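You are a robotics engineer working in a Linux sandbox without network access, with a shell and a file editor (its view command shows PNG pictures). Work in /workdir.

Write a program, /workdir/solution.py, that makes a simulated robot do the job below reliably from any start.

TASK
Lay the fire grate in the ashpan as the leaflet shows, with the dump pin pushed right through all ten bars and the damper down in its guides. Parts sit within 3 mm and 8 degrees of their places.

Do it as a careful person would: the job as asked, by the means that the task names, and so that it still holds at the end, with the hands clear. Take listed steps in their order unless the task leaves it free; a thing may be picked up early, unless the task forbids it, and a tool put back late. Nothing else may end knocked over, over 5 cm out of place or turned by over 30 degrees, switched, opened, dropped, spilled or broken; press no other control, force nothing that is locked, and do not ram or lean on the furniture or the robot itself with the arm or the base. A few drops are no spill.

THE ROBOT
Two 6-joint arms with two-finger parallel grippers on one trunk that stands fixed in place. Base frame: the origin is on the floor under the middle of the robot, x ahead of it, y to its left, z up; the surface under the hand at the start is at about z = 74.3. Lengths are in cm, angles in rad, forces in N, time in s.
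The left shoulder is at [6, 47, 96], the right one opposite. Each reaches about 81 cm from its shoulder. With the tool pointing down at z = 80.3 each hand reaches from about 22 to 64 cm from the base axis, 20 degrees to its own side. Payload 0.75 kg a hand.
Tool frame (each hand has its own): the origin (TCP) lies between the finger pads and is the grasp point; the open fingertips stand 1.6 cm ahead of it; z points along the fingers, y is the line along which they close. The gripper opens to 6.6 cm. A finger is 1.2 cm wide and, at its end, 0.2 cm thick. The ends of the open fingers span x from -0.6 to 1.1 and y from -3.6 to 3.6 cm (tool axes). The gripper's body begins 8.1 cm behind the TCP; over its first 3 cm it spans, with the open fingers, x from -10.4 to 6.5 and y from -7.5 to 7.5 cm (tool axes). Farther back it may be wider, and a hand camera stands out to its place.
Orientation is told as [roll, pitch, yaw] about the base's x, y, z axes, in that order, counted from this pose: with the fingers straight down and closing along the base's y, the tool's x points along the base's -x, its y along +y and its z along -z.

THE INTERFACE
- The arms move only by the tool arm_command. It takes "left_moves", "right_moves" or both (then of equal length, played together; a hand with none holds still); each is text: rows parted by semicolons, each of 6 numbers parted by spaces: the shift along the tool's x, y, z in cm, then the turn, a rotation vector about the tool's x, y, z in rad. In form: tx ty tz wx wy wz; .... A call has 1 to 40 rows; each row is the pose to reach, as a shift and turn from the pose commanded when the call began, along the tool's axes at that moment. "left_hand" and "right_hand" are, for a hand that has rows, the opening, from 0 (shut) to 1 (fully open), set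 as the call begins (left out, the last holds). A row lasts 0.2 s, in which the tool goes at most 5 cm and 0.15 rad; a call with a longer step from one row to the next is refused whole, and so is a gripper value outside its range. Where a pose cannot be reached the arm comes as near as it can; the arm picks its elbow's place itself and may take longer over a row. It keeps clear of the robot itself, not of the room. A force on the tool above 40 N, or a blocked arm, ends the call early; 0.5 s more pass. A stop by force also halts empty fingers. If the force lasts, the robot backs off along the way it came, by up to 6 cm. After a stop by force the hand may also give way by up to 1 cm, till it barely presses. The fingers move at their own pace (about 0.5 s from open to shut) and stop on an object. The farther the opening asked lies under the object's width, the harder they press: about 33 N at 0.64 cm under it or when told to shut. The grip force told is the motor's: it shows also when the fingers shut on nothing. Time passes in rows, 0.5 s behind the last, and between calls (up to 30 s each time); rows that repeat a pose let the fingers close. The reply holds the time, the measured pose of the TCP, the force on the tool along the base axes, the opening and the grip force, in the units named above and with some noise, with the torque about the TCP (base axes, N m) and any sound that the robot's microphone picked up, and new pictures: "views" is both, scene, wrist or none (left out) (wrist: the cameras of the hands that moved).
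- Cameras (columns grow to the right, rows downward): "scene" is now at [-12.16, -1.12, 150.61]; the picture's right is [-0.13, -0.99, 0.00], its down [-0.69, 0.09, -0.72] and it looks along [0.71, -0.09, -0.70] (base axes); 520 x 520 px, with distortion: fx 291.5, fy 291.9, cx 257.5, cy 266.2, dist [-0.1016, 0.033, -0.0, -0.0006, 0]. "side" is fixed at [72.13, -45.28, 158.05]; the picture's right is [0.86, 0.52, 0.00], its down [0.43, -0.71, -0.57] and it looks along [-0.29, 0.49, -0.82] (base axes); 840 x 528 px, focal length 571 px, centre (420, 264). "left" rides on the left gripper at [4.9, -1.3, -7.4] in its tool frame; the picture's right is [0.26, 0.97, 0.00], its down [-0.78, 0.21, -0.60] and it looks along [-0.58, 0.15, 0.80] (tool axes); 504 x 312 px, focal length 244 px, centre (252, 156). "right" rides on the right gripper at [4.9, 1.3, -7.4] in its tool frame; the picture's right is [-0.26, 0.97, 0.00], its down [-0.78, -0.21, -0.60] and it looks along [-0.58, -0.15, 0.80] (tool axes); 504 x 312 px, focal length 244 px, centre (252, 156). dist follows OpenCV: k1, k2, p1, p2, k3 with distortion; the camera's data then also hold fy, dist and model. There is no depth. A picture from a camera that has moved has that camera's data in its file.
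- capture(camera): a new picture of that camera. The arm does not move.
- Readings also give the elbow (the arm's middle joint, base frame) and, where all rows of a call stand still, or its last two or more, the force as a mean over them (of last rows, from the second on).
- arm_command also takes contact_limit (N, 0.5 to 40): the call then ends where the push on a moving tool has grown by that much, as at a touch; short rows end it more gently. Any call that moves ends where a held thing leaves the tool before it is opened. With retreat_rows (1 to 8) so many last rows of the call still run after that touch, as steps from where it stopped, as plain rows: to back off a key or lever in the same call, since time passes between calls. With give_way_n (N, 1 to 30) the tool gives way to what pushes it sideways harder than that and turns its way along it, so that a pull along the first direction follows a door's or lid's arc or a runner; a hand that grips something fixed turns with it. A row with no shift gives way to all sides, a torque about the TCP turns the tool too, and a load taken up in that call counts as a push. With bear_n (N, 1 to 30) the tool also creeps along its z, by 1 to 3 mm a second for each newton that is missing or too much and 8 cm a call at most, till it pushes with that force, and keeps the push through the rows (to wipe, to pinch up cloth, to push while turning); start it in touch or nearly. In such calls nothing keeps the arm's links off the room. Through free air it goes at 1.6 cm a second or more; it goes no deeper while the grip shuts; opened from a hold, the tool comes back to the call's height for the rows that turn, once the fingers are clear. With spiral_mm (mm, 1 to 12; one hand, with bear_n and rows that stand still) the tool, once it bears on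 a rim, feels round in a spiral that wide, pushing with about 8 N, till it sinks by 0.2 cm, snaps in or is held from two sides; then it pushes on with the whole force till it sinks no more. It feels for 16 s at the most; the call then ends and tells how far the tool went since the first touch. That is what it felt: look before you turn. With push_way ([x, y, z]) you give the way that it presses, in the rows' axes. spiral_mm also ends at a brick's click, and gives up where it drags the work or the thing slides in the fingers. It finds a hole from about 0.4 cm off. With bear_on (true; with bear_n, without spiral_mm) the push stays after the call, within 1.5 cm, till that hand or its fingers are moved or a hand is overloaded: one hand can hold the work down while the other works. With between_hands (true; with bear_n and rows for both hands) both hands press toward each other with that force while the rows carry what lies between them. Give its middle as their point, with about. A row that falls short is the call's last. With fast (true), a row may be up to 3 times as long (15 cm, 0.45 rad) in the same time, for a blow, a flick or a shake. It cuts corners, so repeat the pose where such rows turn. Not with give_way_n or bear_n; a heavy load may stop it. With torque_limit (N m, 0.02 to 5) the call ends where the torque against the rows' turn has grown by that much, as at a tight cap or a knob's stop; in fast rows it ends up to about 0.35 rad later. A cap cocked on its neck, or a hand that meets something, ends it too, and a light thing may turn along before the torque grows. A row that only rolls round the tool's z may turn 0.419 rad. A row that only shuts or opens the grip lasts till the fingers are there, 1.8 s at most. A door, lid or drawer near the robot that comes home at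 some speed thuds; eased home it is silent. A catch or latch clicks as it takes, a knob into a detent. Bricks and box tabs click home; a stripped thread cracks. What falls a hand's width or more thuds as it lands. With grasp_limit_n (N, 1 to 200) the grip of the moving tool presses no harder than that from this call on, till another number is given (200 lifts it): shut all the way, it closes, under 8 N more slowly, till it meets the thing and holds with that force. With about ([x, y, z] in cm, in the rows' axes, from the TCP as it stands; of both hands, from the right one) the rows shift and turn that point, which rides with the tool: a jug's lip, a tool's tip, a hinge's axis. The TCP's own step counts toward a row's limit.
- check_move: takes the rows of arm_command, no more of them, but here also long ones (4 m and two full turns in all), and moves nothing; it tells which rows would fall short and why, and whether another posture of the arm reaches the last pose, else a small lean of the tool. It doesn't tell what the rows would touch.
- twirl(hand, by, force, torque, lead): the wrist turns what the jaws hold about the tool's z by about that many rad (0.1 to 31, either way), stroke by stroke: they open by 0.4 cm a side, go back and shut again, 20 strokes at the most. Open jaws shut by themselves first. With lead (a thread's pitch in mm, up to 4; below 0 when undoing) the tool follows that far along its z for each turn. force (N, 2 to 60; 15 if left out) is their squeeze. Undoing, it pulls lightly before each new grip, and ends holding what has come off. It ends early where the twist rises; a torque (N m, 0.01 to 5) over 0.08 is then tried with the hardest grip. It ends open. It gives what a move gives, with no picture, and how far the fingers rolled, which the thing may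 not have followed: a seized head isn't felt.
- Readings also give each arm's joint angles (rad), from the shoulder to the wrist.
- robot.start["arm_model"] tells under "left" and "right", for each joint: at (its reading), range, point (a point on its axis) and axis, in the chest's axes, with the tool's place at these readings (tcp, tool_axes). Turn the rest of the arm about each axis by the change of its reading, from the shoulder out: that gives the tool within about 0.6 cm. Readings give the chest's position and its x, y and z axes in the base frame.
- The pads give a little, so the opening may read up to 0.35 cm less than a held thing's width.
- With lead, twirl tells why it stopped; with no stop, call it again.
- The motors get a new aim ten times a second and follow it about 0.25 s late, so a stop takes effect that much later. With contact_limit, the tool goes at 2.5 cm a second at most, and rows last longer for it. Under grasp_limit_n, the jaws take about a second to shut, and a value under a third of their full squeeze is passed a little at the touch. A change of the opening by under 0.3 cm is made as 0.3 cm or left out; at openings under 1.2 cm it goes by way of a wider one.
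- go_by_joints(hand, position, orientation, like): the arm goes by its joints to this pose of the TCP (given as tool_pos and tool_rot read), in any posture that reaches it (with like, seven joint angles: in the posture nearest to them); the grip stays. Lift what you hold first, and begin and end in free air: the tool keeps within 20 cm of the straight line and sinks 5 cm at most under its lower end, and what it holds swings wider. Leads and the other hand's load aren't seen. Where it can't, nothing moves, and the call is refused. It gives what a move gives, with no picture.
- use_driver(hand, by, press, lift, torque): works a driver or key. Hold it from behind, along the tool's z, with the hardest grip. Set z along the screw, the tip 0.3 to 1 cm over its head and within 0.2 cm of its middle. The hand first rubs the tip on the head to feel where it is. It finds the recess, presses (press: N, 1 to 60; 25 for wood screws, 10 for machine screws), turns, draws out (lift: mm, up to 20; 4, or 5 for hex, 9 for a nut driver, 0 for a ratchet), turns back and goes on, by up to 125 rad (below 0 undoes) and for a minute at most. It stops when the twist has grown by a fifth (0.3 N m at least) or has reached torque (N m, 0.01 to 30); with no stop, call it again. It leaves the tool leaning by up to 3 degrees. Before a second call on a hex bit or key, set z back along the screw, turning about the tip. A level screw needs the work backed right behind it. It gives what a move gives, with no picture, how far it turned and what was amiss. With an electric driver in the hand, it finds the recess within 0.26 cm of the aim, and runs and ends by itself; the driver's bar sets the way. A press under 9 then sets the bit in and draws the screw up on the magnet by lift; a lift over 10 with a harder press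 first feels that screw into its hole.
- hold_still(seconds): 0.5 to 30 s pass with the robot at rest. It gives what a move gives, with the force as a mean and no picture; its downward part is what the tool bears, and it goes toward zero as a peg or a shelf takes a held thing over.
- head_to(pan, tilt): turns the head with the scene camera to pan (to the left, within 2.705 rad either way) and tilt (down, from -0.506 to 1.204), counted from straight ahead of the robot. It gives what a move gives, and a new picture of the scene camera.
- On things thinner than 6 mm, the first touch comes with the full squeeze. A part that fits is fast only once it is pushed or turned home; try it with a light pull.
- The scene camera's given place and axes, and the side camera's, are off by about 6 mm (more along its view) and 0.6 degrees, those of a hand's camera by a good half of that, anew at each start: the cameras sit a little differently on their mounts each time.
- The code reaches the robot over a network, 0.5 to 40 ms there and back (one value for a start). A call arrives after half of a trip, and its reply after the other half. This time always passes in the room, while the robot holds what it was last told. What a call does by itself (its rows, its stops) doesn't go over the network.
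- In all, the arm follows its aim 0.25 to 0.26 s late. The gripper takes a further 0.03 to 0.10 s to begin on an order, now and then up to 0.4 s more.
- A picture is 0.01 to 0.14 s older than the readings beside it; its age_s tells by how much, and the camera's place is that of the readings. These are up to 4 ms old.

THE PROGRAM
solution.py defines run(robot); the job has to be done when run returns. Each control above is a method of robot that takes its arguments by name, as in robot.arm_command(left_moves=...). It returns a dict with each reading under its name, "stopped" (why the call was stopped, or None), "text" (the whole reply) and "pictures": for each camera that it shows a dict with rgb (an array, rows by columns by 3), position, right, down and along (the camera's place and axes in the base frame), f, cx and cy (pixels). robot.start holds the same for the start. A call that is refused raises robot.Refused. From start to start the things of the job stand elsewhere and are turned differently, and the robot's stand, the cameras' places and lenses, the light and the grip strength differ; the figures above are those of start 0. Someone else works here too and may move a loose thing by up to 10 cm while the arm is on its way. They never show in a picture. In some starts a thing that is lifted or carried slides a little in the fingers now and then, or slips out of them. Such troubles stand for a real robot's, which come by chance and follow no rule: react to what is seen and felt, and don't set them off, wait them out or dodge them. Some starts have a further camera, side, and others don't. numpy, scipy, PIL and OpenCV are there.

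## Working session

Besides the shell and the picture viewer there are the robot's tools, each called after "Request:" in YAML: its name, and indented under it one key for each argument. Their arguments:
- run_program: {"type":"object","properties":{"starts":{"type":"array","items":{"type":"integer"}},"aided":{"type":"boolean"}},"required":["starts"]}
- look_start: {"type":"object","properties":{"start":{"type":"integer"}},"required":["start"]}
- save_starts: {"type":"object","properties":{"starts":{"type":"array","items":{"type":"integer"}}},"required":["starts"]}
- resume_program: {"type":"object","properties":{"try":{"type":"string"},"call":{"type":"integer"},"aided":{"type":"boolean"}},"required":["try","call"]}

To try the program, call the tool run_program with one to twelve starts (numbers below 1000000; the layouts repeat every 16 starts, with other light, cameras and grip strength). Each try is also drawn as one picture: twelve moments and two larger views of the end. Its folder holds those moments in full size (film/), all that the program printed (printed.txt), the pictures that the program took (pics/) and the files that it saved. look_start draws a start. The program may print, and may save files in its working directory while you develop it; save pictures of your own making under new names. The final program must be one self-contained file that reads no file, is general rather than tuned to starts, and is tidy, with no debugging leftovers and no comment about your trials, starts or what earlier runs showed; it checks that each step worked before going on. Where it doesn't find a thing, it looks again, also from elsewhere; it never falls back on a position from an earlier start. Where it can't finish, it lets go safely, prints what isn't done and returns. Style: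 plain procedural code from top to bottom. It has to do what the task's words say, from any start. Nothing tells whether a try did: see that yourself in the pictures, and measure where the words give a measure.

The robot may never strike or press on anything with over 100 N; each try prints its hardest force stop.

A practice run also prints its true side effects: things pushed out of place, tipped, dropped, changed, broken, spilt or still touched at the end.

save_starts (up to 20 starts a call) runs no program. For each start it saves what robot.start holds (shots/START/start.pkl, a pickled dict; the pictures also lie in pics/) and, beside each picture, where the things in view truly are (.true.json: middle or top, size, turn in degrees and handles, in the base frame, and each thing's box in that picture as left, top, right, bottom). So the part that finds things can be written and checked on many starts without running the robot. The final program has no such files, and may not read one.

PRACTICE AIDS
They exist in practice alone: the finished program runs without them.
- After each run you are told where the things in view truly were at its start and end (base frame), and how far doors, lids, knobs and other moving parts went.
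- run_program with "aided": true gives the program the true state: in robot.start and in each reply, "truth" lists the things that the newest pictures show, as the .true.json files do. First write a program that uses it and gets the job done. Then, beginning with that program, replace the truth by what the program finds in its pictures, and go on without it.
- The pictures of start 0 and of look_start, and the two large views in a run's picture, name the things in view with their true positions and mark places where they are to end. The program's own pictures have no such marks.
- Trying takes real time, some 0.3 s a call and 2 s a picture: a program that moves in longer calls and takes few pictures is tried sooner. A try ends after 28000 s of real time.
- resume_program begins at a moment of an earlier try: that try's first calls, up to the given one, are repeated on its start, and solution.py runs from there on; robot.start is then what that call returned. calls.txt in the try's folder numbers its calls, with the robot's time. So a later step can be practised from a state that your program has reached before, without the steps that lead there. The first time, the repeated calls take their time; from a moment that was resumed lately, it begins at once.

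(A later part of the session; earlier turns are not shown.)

```bash
cd /workdir; wc -l src/*.py; cat build.sh; cat src/g_grips.py
```

```text
    75 src/a_math.py
   164 src/b_shapes.py
   225 src/c_arms.py
   436 src/d_vision.py
    73 src/e_setup.py
   154 src/f_clear.py
   289 src/fb_find.py
   340 src/g_grips.py
   363 src/h_skills.py
   218 src/z_run.py
  2337 total
#!/bin/sh
cd /workdir; cat src/*.py > solution.py
[ "$1" = final ] || cat devtail.py >> solution.py
python -c "import ast;ast.parse(open('solution.py').read())"
# ---------------------------------------------------------------- grips and plans


def grips_across(closing, heading, points, leans, width, spare, cost, short=0.0):
    """Grips that close along one axis of a part, the fingertips at one of the points.

    The fingers come along heading, turned about the closing axis by one of the leans (degrees).
    Each point is its place and what that adds to the cost. Spare is the opening beyond the width
    (in a tight place the least opening has to do), and short how far from the point the tips may
    come to rest on what the part lies on.
    """
    grips = []
    for (point, extra), lean, way in product(points, np.radians(leans), BOTH):
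        along = turn(closing * lean) @ heading
        axes = np.c_[np.cross(closing * way, along), closing * way, along]
        grips.append(Record(tool=pose(point, axes) @ pose(-TIP), width=width, opening=width + spare,
                            least=width + min(spare, 0.8), short=short, rock=np.eye(4),
                            cost=cost + extra + 0.6 * lean ** 2))
    return grips


def varied(record, **changes):
    return Record(**{**vars(record), **changes})


def rocked(grips, axis, foot, angles):
    """The grips, each coming at a slant. The closing fingers rock the part round on its foot."""
    sweeps = 4 * np.linalg.norm(foot) * np.abs(angles)
    return [varied(grip, rock=pose(foot) @ turned(axis * angle) @ pose(-foot),
                   opening=grip.opening + sweep, least=grip.least + sweep,
                   cost=grip.cost + 2 + 4 * abs(angle))
            for grip, (angle, sweep) in product(grips, zip(angles, sweeps))]


def spots(axis, offsets, rest):
    return [(axis * offset + rest, 0.12 * offset ** 2) for offset in offsets]


LEANS = (-52, -45, -38, -30, -20, -10, 0, 10, 20, 30, 38, 45, 52)
THREE_TEETH = 2 * NOTCH_PITCH + 0.7


def bar_grips():
    offsets = (-4.8, -4, -3, -2, -1, 0, 1, 2, 3, 4, 4.8)
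    grips = grips_across(Y, -Z, spots(X, offsets, 0.25 * Z), LEANS, 0.8, 1.5, 0)
    grips += grips_across(Y, Z, spots(X, (-4, -2.5, 0, 2.5, 4), -0.1 * Z), LEANS[::2], 0.75, 1.5, 2)
    for side in BOTH:
        for depth, leans in ((0.4, (-10, 0, 10)), (0.2, (-38, -24, 24, 38))):
            grips += grips_across(Z, side * Y, spots(X, offsets[1::2], depth * side * Y), leans,
                                  2.4, 1.0, 2.8 - 2 * depth, 0.4)
    return grips


def bearer_grips():
    teeth = np.array([-2, -1, 0, 1, 2]) * NOTCH_PITCH
    grips = grips_across(X, -Z, spots(Y, teeth, -0.5 * Z), LEANS, 0.6, 1.6, 0)
    grips += grips_across(X, Z, spots(Y, teeth[::2], -0.6 * Z), LEANS[::2], 0.6, 1.6, 2)
    for height, leans in ((0.9, LEANS[3:-3]), (1.05, LEANS[:3] + LEANS[-3:])):
        grips += grips_across(Y, -Z, spots(Y, teeth, height * Z), leans, THREE_TEETH, 0.65, 2)
    for side in BOTH:
        for depth, leans in ((0.35, (-10, 0, 10)), (0.15, (-38, -24, 24, 38))):
            grips += grips_across(Z, side * X, spots(Y, teeth, depth * side * X), leans,
                                  3.8, 1.0, 2.8 - 2 * depth, 0.4)
    return grips


def pin_grips():
    grips = []
    for roll in np.arange(24) * np.pi / 12:
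        closing, heading = turn(Y * roll) @ X, turn(Y * roll) @ -Z
        grips += grips_across(closing, heading, [(0.45 * heading - 10 * Y, 0)],
                              (10, 20, 30, 40), 1.6, 1.4, 0, 0.15)
        grips += grips_across(closing, heading, [(0.3 * heading - 3.5 * Y, 0)],
                              (-40, -20, 0, 20), 0.48, 1.5, 2, 0.15)
    return grips


def damper_grips():
    by_faces = grips_across(X, -Z, spots(Y, (-3, -1.8, 1.8, 3), 1.1 * Z), LEANS, 0.3, 1.7, 0.5)
    grips = by_faces + grips_across(X, Z, spots(Y, (-2, 2), -1.0 * Z), LEANS[::2], 0.3, 1.7, 2)
    for roll in np.arange(24) * np.pi / 12:
        closing, heading = turn(X * roll) @ Y, turn(X * roll) @ -Z
        grips += grips_across(closing, heading, [(0.6 * Z - 1.4 * X + 0.7 * heading, 0)],
                              (0, -15, -30, -45, -58), 1.4, 1.5, 0)
        grips += grips_across(closing, X, [(0.6 * Z - 0.9 * X, 0)], (0,), 1.4, 1.5, 1)[:1]
    for side in BOTH:
        grips += grips_across(Z, side * X, spots(Y, (-4, -2, 0, 2, 4), 0.55 * side * X), LEANS[::2],
                              4.4, 1.2, 2)
    return grips + rocked(by_faces, Y, -2.2 * Z, (0.25, 0.4, 0.5))


def awkward_grips(kind):
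    """Grips that only serve to get a fallen part out of a tight or far place."""
    angles, grips = (-0.7, -0.45, -0.25, 0.25, 0.45, 0.7), []
    for side in BOTH if kind == "bar" else ():
        grips += rocked(grips_across(Y, -side * Z, spots(X, (-3, 0, 3), 0.4 * side * Z), LEANS[::2],
                                     0.8, 1.0, 0, 0.2), X, -0.6 * side * Z, angles)
        grips += grips_across(Y, -side * Z, spots(X, (-3, 0, 3), 0.6 * side * Z), LEANS[2:-2],
                              0.8, 0.45, 3)
    for side in BOTH if kind == "bearer" else ():
        teeth = np.arange(-3, 4) * NOTCH_PITCH
        grips += rocked(grips_across(X, -side * Z, spots(Y, teeth[1::2], 0.9 * side * Z),
                                     LEANS[::2], 0.6, 1.0, 0, 0.2), Y, -1.5 * side * Z, angles)
        grips += grips_across(Y, side * X, spots(Y, teeth, 0.25 * side * X + 1.5 * Z), LEANS,
                              THREE_TEETH, 0.65, 3.5, 0.4)
    return grips


def possible(kind, grips):
    """The grips in which the open hand is clear of the part itself."""
    return [grip for grip in grips if grip.opening <= FULL_OPENING and gap(
        finger_bodies(grip.tool, grip.opening) + [(HANDS[side], grip.tool) for side in BOTH],
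        [(SHAPES[kind], inverse(grip.rock))], 0.1) >= 0.1]


GRIPS = {kind: possible(kind, grips) for kind, grips in dict(
    bar=bar_grips(), bearer=bearer_grips(), pin=pin_grips(), damper=damper_grips()).items()}
AWKWARD_GRIPS = {kind: possible(kind, awkward_grips(kind)) for kind in GRIPS}

# The seats in the pan's frame, and where each kind of part hovers before it goes in.
SEATS = dict(bearer=[pose((x, 0, 4.07)) for x in (4, -4)],
             bar=[pose((0, side * (k + 0.5) * NOTCH_PITCH, 5.77))
                  for side in BOTH for k in range(5)],
             pin=[pose((0, 0.2, 5.78))], damper=[pose((-6.97, 0, 2.7))])
HOVER = dict(bearer=5.0 * Z, bar=3.0 * Z, pin=-21.5 * Y, damper=4.6 * Z - 0.8 * X)
STANDOFF = 3.0  # how far back from a grip the fingers wait and look
RELEASE_SPARE = 0.55
HAND_OVER_COST = 4


def backed(tool, distance):
    return tool @ pose(-Z * distance)


def tool_on(job, thing, grip):
    """Where the tool has to stand to close on the part with this grip."""
    return place_of(job, thing) @ grip.rock @ grip.tool


def releases(kind):
    """The poses, in a seat's frame, in which a part may be let go, each with its cost."""
    if kind == "pin":
        return [(turned(Y * roll), 0) for roll in np.arange(24) * np.pi / 12]
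    if kind == "damper":
        return [(pose(Z * 0.1), 0)]
    heights = (0.15,) if kind == "bearer" else (0.25, 0.55)
    rolls = (0,) if kind == "bearer" else (0, -0.13, 0.13)
    return [(pose(Z * height, turn(X * roll) @ turn(Z * yaw)), height + 15 * abs(roll))
            for height, roll, yaw in product(heights, rolls, (0, np.pi))]


def crowding(arm, tools, opening, around):
    """A cost for the lack of room round the hand at these poses: inf where it would touch."""
    fingers = gap([body for tool in tools for body in finger_bodies(tool, opening)], around, 0.35)
    if fingers < 0.04:
        return np.inf
    hand = gap([(HANDS[arm.side], tool) for tool in tools], around, 1.5)
    return np.inf if hand < 0.4 else 5 * (0.35 - fingers) + 1.5 * (1.5 - hand)


def reach_cost(arm, tools):
    """The strain at the worst of the poses; inf if the wrist would have to flip between them."""
    joints = np.array([joints_for(arm, tool) for tool in tools])
    if np.abs(np.diff(joints, axis=0)).max() > 1.5:
        return np.inf
    return max(strain(arm, tool) for tool in tools)


def pick_choices(job, thing, grips):
    """The hands and grips that reach the part, with their costs. A held part has just its own."""
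    if thing.on in job.arms:
        grip = varied(thing.on.grip, tool=inverse(own_pose(thing)))
        return [Record(arm=thing.on, grip=grip, cost=0, roll=thing.on.joints[5], crowding=0)]
    choices = []
    for arm, grip in product(job.arms, grips):
        tool = tool_on(job, thing, grip)
        if tool[2, 2] < -0.45:
            cost = reach_cost(arm, [tool, backed(tool, STANDOFF), raised(tool, 4)]) + grip.cost
            roll = joints_for(arm, tool)[5]
            cost += sum(2 * (tried is grip) + (tried.width == grip.width) for tried in thing.missed)
            choices.append(Record(arm=arm, grip=grip, cost=cost + 0.15 * abs(roll), roll=roll,
                                  crowding=None))
    return [choice for choice in choices if choice.cost < np.inf]


def pick_crowding(job, thing, pick):
    """The cost of the lack of room for a pick. Where there is little, the hand opens less."""
    if pick.crowding is None:
        grip, tool = pick.grip, tool_on(job, thing, pick.grip)
        tools = [backed(tool, back) for back in (grip.short, 1, 2, STANDOFF)]
        pick.crowding, pick.opening = min(
            (crowding(pick.arm, tools, opening, obstacles(job, thing)) + extra, opening)
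            for opening, extra in ((grip.opening, 0), (grip.least, 1)))
    return pick.crowding


def best_pick(job, thing):
    """The most upright of the easy ways to take the part, whatever is to follow, or None."""
    picks = pick_choices(job, thing, GRIPS[thing.kind] + AWKWARD_GRIPS[thing.kind])
    for pick in picks:
        pick.cost += 6 * (1 + tool_on(job, thing, pick.grip)[2, 2])
    return cheapest(picks, lambda pick: pick_crowding(job, thing, pick))


def way_in(job, kind, seat, release, grip):
    """The tool's poses from the hover to where it lets go."""
    frame = place_of(job, job.pan) @ seat
    hover = pose(HOVER[kind], release[:3, :3])
    return [frame @ nudged(hover, between(hover, release) * share) @ grip.tool
            for share in (0, 0.5, 1)]


def put_choices(job, kind, seat, arm, grip):
    """The releases that the arm can reach with this grip, with their costs."""
    choices = []
    for release, cost in releases(kind):
        if (release @ grip.tool)[2, 2] < -0.5:
            tools = way_in(job, kind, seat, release, grip)
            cost += reach_cost(arm, tools + [backed(tools[-1], STANDOFF)])
            cost += 0.3 * (1 + tools[-1][2, 2])
            choices.append(Record(arm=arm, grip=grip, release=release, cost=cost,
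                                  roll=joints_for(arm, tools[-1])[5]))
    return [choice for choice in choices if choice.cost < np.inf]


def put_crowding(job, thing, seat, put):
    tools = way_in(job, thing.kind, seat, put.release, put.grip)
    return crowding(put.arm, tools + [backed(tools[-1], 1)], put.grip.width + RELEASE_SPARE,
                    obstacles(job, thing))


def meeting_cost(job, thing, plan):
    """Choose the pose in the air at which the part passes from one hand to the other."""
    giver, taker, given, taken = plan.pick.arm, plan.put.arm, plan.pick.grip, plan.put.grip
    coming = [body for back in (0, 1.5, STANDOFF, 2 * STANDOFF)
              for body in hand_bodies(taker, backed(taken.tool, back), taken.opening)]
    apart = gap(hand_bodies(giver, given.tool, given.opening), coming, 2)
    if apart < 0.8:
        return np.inf
    up = -unit(given.tool[:3, 2] + taken.tool[:3, 2])
    left = unit(given.tool[:3, 2] - taken.tool[:3, 2]) * giver.side
    best, level = np.inf, np.array([np.cross(left, up), left, up])
    for yaw, pitch, roll in product((0, -0.5, 0.5), (-0.25, -0.6, 0.15), (0, -0.25, 0.25)):
        axes = turn(Z * yaw) @ turn(Y * pitch) @ turn(X * roll) @ level
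        lowest = (thing.shape.dots @ axes[2]).min()
        place = pose((-4, -0.7 * job.board[1, 3], max(12, 9.5 - lowest)), axes)
        cost = 0.3 * (abs(yaw) + abs(roll)) + sum(
            reach_cost(arm, [backed(place @ grip.tool, back) for back in (0, 2 * STANDOFF)])
            + 4 * max(0, (place @ grip.tool)[2, 2] + 0.5)
            for arm, grip in ((giver, given), (taker, taken)))
        if cost < best:
            best, plan.meeting = cost, place
    return best + 1.5 * (2 - apart)


def cheapest(choices, extra_cost, most=40):
    """The choice whose cost and extra cost are least together. The extra is slow to reckon."""
    best, feasible = None, 0
    for choice in sorted(choices, key=lambda c: c.cost):
        if choice.cost >= (best.cost if best else np.inf) or feasible >= most:
            break
        choice.cost += extra_cost(choice)
        feasible += choice.cost < np.inf
        if choice.cost < (best.cost if best else np.inf):
            best = choice
    return best


def put_options(job, thing, seat, arms):
    """The best way into the seat for each hand and grip that has one."""
    puts = [cheapest(put_choices(job, thing.kind, seat, arm, grip),
                     lambda put: put_crowding(job, thing, seat, put))
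            for arm, grip in product(arms, GRIPS[thing.kind])]
    return [put for put in puts if put]


def plan_for(job, thing, seat):
    """The best way to bring the part to the seat, by one hand or from hand to hand, or None."""
    def crowded(plan):
        cost = pick_crowding(job, thing, plan.pick)
        return cost + put_crowding(job, thing, seat, plan.put) if cost < np.inf else cost

    picks = pick_choices(job, thing, GRIPS[thing.kind])
    plans = [Record(pick=pick, put=put, cost=pick.cost + put.cost + 0.3 * abs(pick.roll - put.roll))
             for pick in picks for put in put_choices(job, thing.kind, seat, pick.arm, pick.grip)]
    direct = cheapest(plans, crowded)
    if direct and direct.cost < HAND_OVER_COST + 3:
        return direct
    picks = [pick for pick in picks if pick_crowding(job, thing, pick) < np.inf]
    puts = put_options(job, thing, seat, [arm for arm in job.arms
                                          if any(pick.arm is not arm for pick in picks)])
    pairs = [Record(pick=pick, put=put,
                    cost=pick.cost + pick.crowding + put.cost + put.grip.cost + HAND_OVER_COST)
             for pick in picks for put in puts if put.arm is not pick.arm
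             and -0.65 < pick.grip.tool[:3, 2] @ put.grip.tool[:3, 2] < 0.55]
    handed = cheapest(pairs, lambda plan: meeting_cost(job, thing, plan))
    return min(filter(None, (direct, handed)), key=lambda plan: plan.cost, default=None)


def slides_of(job, thing):
    """For each clear way along the ground, the distance after which the part is best to take."""
    place, around, slides = place_of(job, thing), obstacles(job, thing), []
    length = unit(place[:3, thing.shape.half.argmax()] * (1, 1, 0))
    for way in (length, -length, np.cross(Z, length), np.cross(length, Z)):
        best = Record(cost=np.inf)
        for distance in np.arange(1.5, 15.1, 1.5):
            moved = pose(way * distance) @ place
            if gap([(thing.shape, raised(moved, 0.4))], around, 0) < -0.15 or moved[0, 3] < -17:
                break
            set_place(job, thing, moved, None, ON_THE_BOARD)
            pick = best_pick(job, thing)
            if pick and pick.cost + 0.1 * distance < best.cost:
                best = Record(way=way, distance=distance, cost=pick.cost + 0.1 * distance)
        slides += [best] * bool(best.cost < np.inf)
    set_place(job, thing, place, None, spread(0.08, 0.015))
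    return slides


def push_for(job, thing):
    """How shut fingers can best push a part that no grip reaches to where one does, or None."""
    def crowded(push):
        down = [backed(push.tool, back) for back in (0, 1.5, STANDOFF)]
        along = [pose(push.shift * share) @ push.tool for share in np.linspace(0, 1, 9)]
        return (crowding(push.arm, down, 0, obstacles(job))
                + crowding(push.arm, along, 0, obstacles(job, thing)))

    dots, pushes = apply(place_of(job, thing), thing.shape.dots), []
    middle, slides = place_of(job, thing)[:3, 3], slides_of(job, thing)
    leans = (-0.45, -0.25, 0, 0.25, 0.45)
    for slide, arm, quarter, pitch, roll in product(slides, job.arms, range(4), leans, leans):
        tip = middle + slide.way * (((dots - middle) @ slide.way).min() - 1.3)
        tip[2] = dots[:, 2].min() + 0.5
        axes = turn(Z * (np.arctan2(slide.way[1], slide.way[0]) + quarter * np.pi / 2))
        tool = pose(tip, axes @ turn((roll, pitch, 0)) @ FINGERS_DOWN) @ pose(-TIP)
        shift = slide.way * (slide.distance + 1)
        cost = reach_cost(arm, [backed(tool, STANDOFF), tool, pose(shift) @ tool]) + slide.cost
        pushes.append(Record(arm=arm, tool=tool, shift=shift, cost=cost + pitch ** 2 + roll ** 2))
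    return cheapest(pushes, crowded)
```

```bash
cd /workdir; cat src/z_run.py; cat src/b_shapes.py
```

```text
# ---------------------------------------------------------------- the job


def survey(job, arm, distance):
    """Look at the hand's half of the board from several sides. That shows the arm's errors, and
    which parts aren't in their holders."""
    side = arm.side
    sights = (((-5, -14 * side, 1), (0.6, 0, -0.8), 6),
              ((-11, -10 * side, 1), (-0.1, 0.6 * side, -0.8), 0),
              ((0, -4 * side, 3), (0.2, 0.7 * side, -0.7), 0),
              ((7, -16 * side, 1), (0.7, 0, -0.7), 1),
              ((-3, -20 * side, 1), (0.4, 0.4 * side, -0.8), -1))
    views = [look_at(job, arm, target, wish, distance + more, UNKNOWN_ROOM, 3.0)
             for target, wish, more in sights]
    views = [view for view in views if view]
    if len(views) < 3 or not any(calibrate_mount(job, arm, views) > 0.85 for _ in range(3)):
        return False
    now, doubt = arm.joints, job.covariance.copy()
    for last_round in (False, False, True):
        job.covariance, counts = doubt.copy(), 0
        for view in views:
            arm.joints = view.joints
            fade_rest(job, arm, np.ones(6))
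            absorb(job, [view])
            counts += np.array([(t.shown, t.shown * t.share) for t in job.things])
        for thing, (shown, met) in zip(job.things, counts):
            thing.credit = 0
            if last_round and thing.pose[1, 3] * side < 3 and shown > 40 and met < 0.62 * shown:
                thing.lost = True
    arm.joints = now
    return sum(view.taken for view in views) >= 3


def set_up(job):
    """Find the board, and survey it with both hands' cameras."""
    for pan, tilt in ((0, 0.9), (0.25, 0.75), (-0.25, 1.05)):
        board = find_board(job.robot.head_to(pan=pan, tilt=tilt)["pictures"]["scene"])
        if board is not None:
            break
    else:
        return False
    place_kit(job, board)
    for arm in job.arms:
        reset_command(job, arm)
    for arm in job.arms:
        follow(job, arm, joint_path(arm, [arm.joints, parked(arm)]), FULL_OPENING)
    for arm in job.arms:
        free_arm(job, arm)
        if not (survey(job, arm, 24) or free_arm(job, arm) or survey(job, arm, 28)):
            return False
        park(job, arm)
    return True


def free_arm(job, arm):
    """Raise a hand clear that was stopped or still holds a part, and know its command again."""
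    if arm.halted or load_of(job, arm) and tool_pose(arm)[2, 3] < 14:
        arm.halted = False
        glide(job, arm, raised(tool_pose(arm), 5))
        arm.halted = False
    if arm.adrift and (load_of(job, arm) is None and park(job, arm) or tool_pose(arm)[2, 3] > 13):
        reset_command(job, arm)


def seat_of(job, thing):
    """The number of the seat that the part lies in, or None."""
    if thing.lost or thing.on in job.arms:
        return None
    for number, seat in enumerate(SEATS[thing.kind]):
        here = inverse(place_of(job, job.pan) @ seat) @ place_of(job, thing)
        alike = dict(pin=here[1, 1], damper=min(here[1, 1], here[2, 2])).get(
            thing.kind, min(abs(here[1, 1]), here[2, 2]))
        if np.linalg.norm(here[:3, 3]) < 0.27 and alike > np.cos(0.125):
            return number
    return None


def open_seats(job):
    """The seats that are still empty, in the leaflet's order, each with its kind of part."""
    taken = {(thing.kind, seat_of(job, thing)) for thing in job.things[1:]}
    return [(kind, seat) for kind, seats in SEATS.items() for number, seat in enumerate(seats)
            if (kind, number) not in taken]


def take_stock(job):
    """Free the arms, and search for the parts that slipped or are no longer where they were."""
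    for arm in job.arms:
        load = load_of(job, arm)
        if load and not gripping(arm):
            set_place(job, load, place_of(job, load), None, ON_THE_BOARD)
            load.lost = True
        free_arm(job, arm)
    covered = any(thing.kind == "bar" and thing.on is job.pan for thing in job.things)
    for thing in job.things:
        if thing.on is job.pan and (job.pan.lost or covered and thing.kind == "bearer"):
            thing.credit = 0
        thing.lost |= bool(thing.credit < DISCREDITED)
    for thing in job.things:
        if thing.lost and not thing.missing:
            found = search(job, thing)
            thing.missing = not found and thing.on not in job.arms
            if not found and thing.on in job.arms:
                set_down(job, thing)
            if found and thing is not job.pan and seat_of(job, thing) is not None:
                set_place(job, thing, place_of(job, thing), job.pan, spread(0.05, 0.01))


def choose_part(job, kind, seat):
    """The part to lay in this seat, and the plan for it. One that is held or lies on the pan
    goes first; then those on the seat's side of the board."""
    def in_the_way(thing):
        dots = apply(inverse(place_of(job, job.pan)) @ place_of(job, thing), thing.shape.dots)
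        return thing.on in job.arms or (np.abs(dots[:, :2]) < (6.7, 9)).all(1).any()

    near = Y * 12 * np.sign(seat[1, 3] or job.board[1, 3])
    loose = [t for t in job.things if t.kind == kind and not t.lost and seat_of(job, t) is None]
    loose.sort(key=lambda t: (t.on not in job.arms, not in_the_way(t),
                              np.linalg.norm(place_of(job, t)[:3, 3] - near) + 4 * t.failures))
    best = None, None
    for thing in loose:
        plan = plan_for(job, thing, seat)
        if plan and (best[1] is None or plan.cost < best[1].cost - 1):
            best = thing, plan
        if thing.on in job.arms or best[1] and (best[1].cost < 6 or in_the_way(best[0])):
            break
    return best


def lay(job, thing, seat, plan):
    """Carry out a plan, checking every step."""
    if thing.on not in job.arms:
        pick, begun = plan.pick, threaded(job, thing, seat)
        if other(job, pick.arm).opening < 6:
            park(job, other(job, pick.arm))
        if not grasp(job, thing, pick.arm, pick.grip, pick.opening):
            return False
        if not begun and not lift(job, thing):
            return False
        revised = plan_for(job, thing, seat)
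        if revised and (revised.put.arm is pick.arm or plan.put.arm is not pick.arm):
            plan = revised
    if plan.put.arm is not thing.on and not hand_over(job, thing, plan):
        return False
    put_in = dict(pin=push_pin, damper=slide_damper).get(thing.kind, lower_in)
    return put_in(job, thing, seat, plan.put.release) and seat_of(job, thing) is not None


def rescue(job, kind):
    """With no plan for any part of a kind, pick one up to lay it down better, or push one to where
    it can be picked up. Failing that, search for all of them again."""
    loose = [t for t in job.things if t.kind == kind and seat_of(job, t) is None]
    for thing in sorted((t for t in loose if not t.lost), key=lambda t: t.failures):
        thing.failures += 1
        pick = best_pick(job, thing)
        if pick:
            return grasp(job, thing, pick.arm, pick.grip, pick.opening) and lift(job, thing)
        push = push_for(job, thing)
        if push:
            return push_free(job, thing, push)
    for thing in loose:
        thing.lost, thing.missing = True, False
    return False


def assemble(job):
    """Fill the seats in order until a last look round shows them all filled, or too much fails."""
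    failures, inspected = 0, False
    while failures < 20:
        take_stock(job)
        if job.pan.lost:
            return
        if not open_seats(job):
            if inspected:
                return
            for y in (-6, 6):
                views_round(job, apply(place_of(job, job.pan), (-2, y, 5)), 24, 2)
            inspected = True
            continue
        kind, seat = open_seats(job)[0]
        thing, plan = choose_part(job, kind, seat)
        held = next((t for t in job.things if t.on in job.arms), None)
        inspected = False
        if held and (held is not thing or held.failures % 3 == 2):
            held.failures += 1
            failures += 1 if set_down(job, held, seat if held.kind == kind else None) else 4
        elif plan is None:
            failures += 1 if rescue(job, kind) else 4
        elif not lay(job, thing, seat, plan):
            failures, thing.failures = failures + 1, thing.failures + 1


def wind_up(job):
    """Put down whatever is still held, take the hands away, and tell how the job stands."""
    for arm in job.arms:
        free_arm(job, arm)
        load = load_of(job, arm)
        if load and not set_down(job, load):
            drop = gap([(load.shape, place_of(job, load))], obstacles(job), 20)
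            steer(job, load, raised(place_of(job, load), -drop))
            let_go(job, load, place_of(job, load), None)
    for arm in job.arms:
        free_arm(job, arm)
        park(job, arm)
    missing = [kind for kind, _ in open_seats(job)]
    if missing:
        print("Not done, still to be put in:",
              ", ".join(f"{kind} x {missing.count(kind)}" for kind in SEATS if kind in missing))
    else:
        print("The grate is laid, the pin pushed through and the damper down.")


def run(robot):
    job = new_job(robot)
    if not set_up(job):
        print("Not done: the kit's board could not be made out, so nothing was laid.")
        return
    assemble(job)
    wind_up(job)
# ---------------------------------------------------------------- shapes

# Rough colours of upward and of upright faces. They only tell which way an edge's contrast goes.
COLOURS = dict(
    board=((215, 185, 138), (130, 105, 70)), holder=((128, 104, 80), (76, 57, 38)),
    pan=((115, 124, 126), (60, 66, 65)), bar=((122, 120, 115), (66, 60, 53)),
    bearer=((215, 215, 205), (105, 96, 80)), pin=((200, 200, 192), (200, 200, 192)),
    brass=((195, 150, 55), (195, 150, 55)), red=((165, 48, 40), (98, 26, 24)),
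    robot=((60, 62, 62), (60, 62, 62)), mat=((98, 100, 104), (98, 100, 104)),
    table=((80, 118, 90), (80, 118, 90)), unknown=((115, 118, 115), (115, 118, 115)))
STUFF = {name: number for number, name in enumerate(COLOURS)}
PALETTE = np.array(list(COLOURS.values()), float)


def solid(points, stuff):
    """The convex hull of the points. An edge is its two ends and its two faces' normals."""
    hull = ConvexHull(np.array(points, float))
    corners = hull.points[hull.vertices]
    planes = hull.equations[np.unique(hull.equations.round(3) + 0.0, axis=0, return_index=True)[1]]
    on = np.abs(corners @ planes[:, :3].T + planes[:, 3]) < 2e-3
    edges = [(corners[i], corners[j], *planes[on[i] & on[j], :3][:2])
             for i in range(len(corners)) for j in range(i) if (on[i] & on[j]).sum() >= 2]
    return Record(corners=corners, planes=planes, edges=np.array(edges), stuff=STUFF[stuff])


def box(xs, ys, zs, stuff):
    return solid(list(product(xs, ys, zs)), stuff)


def plate_yz(xs, outline, stuff):
    return solid([(x, y, z) for x in xs for y, z in outline], stuff)


def plate_xz(ys, outline, stuff):
    return solid([(x, y, z) for y in ys for x, z in outline], stuff)


def mirrored(outline, middle=0.0):
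    return [(middle + side * across, up) for side in BOTH for across, up in outline]


def rod(axis, rings, stuff, through=(0, 0, 0)):
    round_it = [np.cos(a) * np.roll(axis, 1) + np.sin(a) * np.roll(axis, 2)
                for a in np.arange(12) * np.pi / 6]
    return solid([through + axis * along + radius * way
                  for along, radius in rings for way in round_it], stuff)


def shape_of(solids, spacing=0.4):
    def stacked(arrays):
        most = max(map(len, arrays))
        return np.array([np.vstack([a, np.repeat(a[:1], most - len(a), 0)]) for a in arrays])

    edges = np.vstack([s.edges for s in solids])
    corners = stacked([s.corners for s in solids])
    dots = np.vstack([np.linspace(a, b, 2 + int(np.linalg.norm(b - a) / spacing))
                      for a, b in edges[:, :2]])
    return Record(planes=stacked([s.planes for s in solids]), corners=corners, edges=edges,
                  low=corners.min(1), high=corners.max(1), dots=np.unique(dots.round(3), axis=0),
                  middle=(dots.max(0) + dots.min(0)) / 2, half=(dots.max(0) - dots.min(0)) / 2,
                  stuff=np.array([s.stuff for s in solids]))


NOTCH_PITCH = 1.66
BAR_HOLDERS = [side * (12.8 + 2.9 * k) for side in BOTH for k in range(5)]


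def board_solids():
    solids = [box((-16, 16), (-27, 27), (-1.2, 0), "board")]
    for end, side in product(BOTH, BOTH):
        solids += [box((3.52 * end, 4.48 * end), (y + 0.46 * side, y + 1.02 * side), (0, 0.76),
                       "holder") for y in BAR_HOLDERS]
        solids += [box((12.5 + 0.33 * side, 12.5 + 0.87 * side), (y + 5.24 * end, y + 6.76 * end),
                       (0, 1.08), "holder") for y in (-13.5, 13.5)]
        solids.append(box((-11.55 + 0.19 * side, -11.55 + 0.77 * side),
                          (-15 + 3.23 * end, -15 + 4.77 * end), (0, 1.6), "holder"))
        solids.append(box((-12.6 + 0.34 * side, -12.6 + 0.95 * side),
                          (12.75 + 5.68 * end, 12.75 + 6.82 * end), (0, 2), "holder"))
    return solids + [box((-12.94, -12.26), (y - 0.57, y + 0.57), (0, 1.45), "holder")
                     for y in (6.5, 19)]


def pan_solids():
    solids = [box((-6.75, 6.75), (-9, 9), (0, 0.5), "pan"),
              box((-7.5, -6.75), (-6.08, 6.08), (0, 0.5), "pan"),
              box((6.36, 6.75), (-8.6, 8.6), (0.5, 6.18), "pan"),
              box((-6.75, -6.36), (-8.6, 8.6), (4.05, 6.18), "pan")]
    for end in BOTH:
        wall = (8.6 * end, 9 * end)
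        solids += [box((-6.75, -6.36), (5.3 * end, 8.6 * end), (0.5, 4.05), "pan"),
                   box((-6.75, 6.75), wall, (0.5, 3.45), "pan"),
                   plate_xz(wall, mirrored([(3.64, 3.45), (3.64, 5.7), (3.46, 6.18)]), "pan"),
                   plate_xz(wall, mirrored([(1.4, 6.18), (1.4, 6.65), (1.05, 7)]), "pan"),
                   box((-7.5, -6.75), (6.08 * end, 6.6 * end), (0, 4.35), "pan"),
                   box((-7.5, -7.2), (5.42 * end, 6.08 * end), (0.5, 4), "pan")]
        corner = [(4.38, 3.45), (4.38, 5.7), (4.56, 6.18), (6.75, 6.18), (6.75, 3.45)]
        solids += [plate_xz(wall, [(side * x, z) for x, z in corner], "pan") for side in BOTH]
    return solids


def bearer_solids():
    faces = (-0.3, 0.3)
    tooth = [(0.35, 0.5), (0.35, 1.4), (0.14, 1.9)]
    return [plate_yz(faces, mirrored([(8.08, -1.9), (8.48, -1.18), (8.48, -0.6)]), "bearer"),
            box(faces, (-9.5, 9.5), (-0.6, 0.5), "bearer"),
            *[plate_yz(faces, mirrored(tooth, k * NOTCH_PITCH), "bearer") for k in range(-5, 6)]]


def bar_solids():
    return [solid([(x, side * (0.37 + z / 15), z) for side in BOTH
                   for x, z in mirrored([(5.68, -1.2), (6.2, -0.36), (6.2, 1.2)])], "bar")]


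def pin_solids():
    return [rod(Y, [(-10.9, 0.6), (-10.7, 0.8), (-9.2, 0.8)], "brass"),
            rod(Y, [(-9.2, 0.24), (9.3, 0.24), (10.9, 0.05)], "pin")]


def damper_solids():
    return [plate_yz((-0.15, 0.15), mirrored([(5.6, -2.2), (6, -1.7), (6, 2.2)]), "red"),
            rod(X, [(-0.7, 0.7), (-2.05, 0.7), (-2.25, 0.5)], "brass", 0.6 * Z),
            rod(X, [(-0.15, 0.35), (-0.7, 0.35)], "brass", 0.6 * Z)]


def finger_solids():
    """The finger on the tool's +y, shut."""
    def section(x, z):
        return [(x, 0.107 * (1.6 - z), z), (x, min(0.167 + 0.445 * (1.6 - z), 2.6), z)]

    wedge = [(x, 1.6 - d) for d in (0, 5.47, 6.9) for x in (0.78 + 0.2 * d, -0.22 - 0.369 * d)]
    root = [(1.8, -3.48), (2.58, -4.45), (2.73, -5.05), (2.1, -6.05), (2.1, -8), (-2, -8),
            (-2.75, -5.3)]
    return [solid([p for x, z in outline for p in section(x, z)], "robot")
            for outline in (wedge, root)]


def hand_solids(side):
    """Rail, wrist, hand camera and the block opposite it, with a little to spare."""
    return [box((-2.7, 2.9), (-7.9, 7.9), (-10.9, -7.8), "robot"),
            box((-3.6, 3.6), (-3.6, 3.6), (-23, -10.9), "robot"),
            plate_xz((0.2 * side, 2.4 * side), [(2.9, -9.2), (2.9, -8.0), (5.4, -7.45), (6.8, -8.2),
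                                                (5.8, -9.6)], "robot"),
            plate_xz((-2.5, 2.5), [(-3.6, -11.5), (-9.4, -9.9), (-10.8, -10.8), (-10.8, -12.6),
                                   (-7.4, -14.9), (-3.6, -13.8)], "robot")]


SHAPES = dict(board=shape_of(board_solids()), pan=shape_of(pan_solids()),
              bearer=shape_of(bearer_solids()), bar=shape_of(bar_solids()),
              pin=shape_of(pin_solids()), damper=shape_of(damper_solids()))
GROUND = shape_of([box((-17.5, 22), (-28, 28), (-1.5, -1.21), "mat"),
                   box((-19.5, 24), (-31, 31), (-4, -1.5), "table")], 1.0)
# Room that is left to what stands round the board, and to the robot's own stand.
SURROUNDINGS = shape_of([
    box((-15, 24), (30.3, 60), (-2, 6), "unknown"),
    box((-15, 24), (-60, -29.5), (-2, 2), "unknown"),
    plate_xz((-60, 60), [(24.5, -2), (36, 26), (45, 26), (45, -2)], "unknown")], 2.0)
STAND = shape_of([box((-20, 18), (-62, 62), (60, 83), "robot")], 2.0)
FINGERS = {side: shape_of([solid(s.corners * (1, side, 1), "robot") for s in finger_solids()])
           for side in BOTH}
HANDS = {side: shape_of(hand_solids(side), 1.0) for side in BOTH}
FOREARM = shape_of([box((-3.5, 3.5), (-3.5, 3.5), (-30, 2), "robot")], 2.0)
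TIP = np.array([0.28, 0, 1.6])  # the middle of the fingertips in the tool's frame
```

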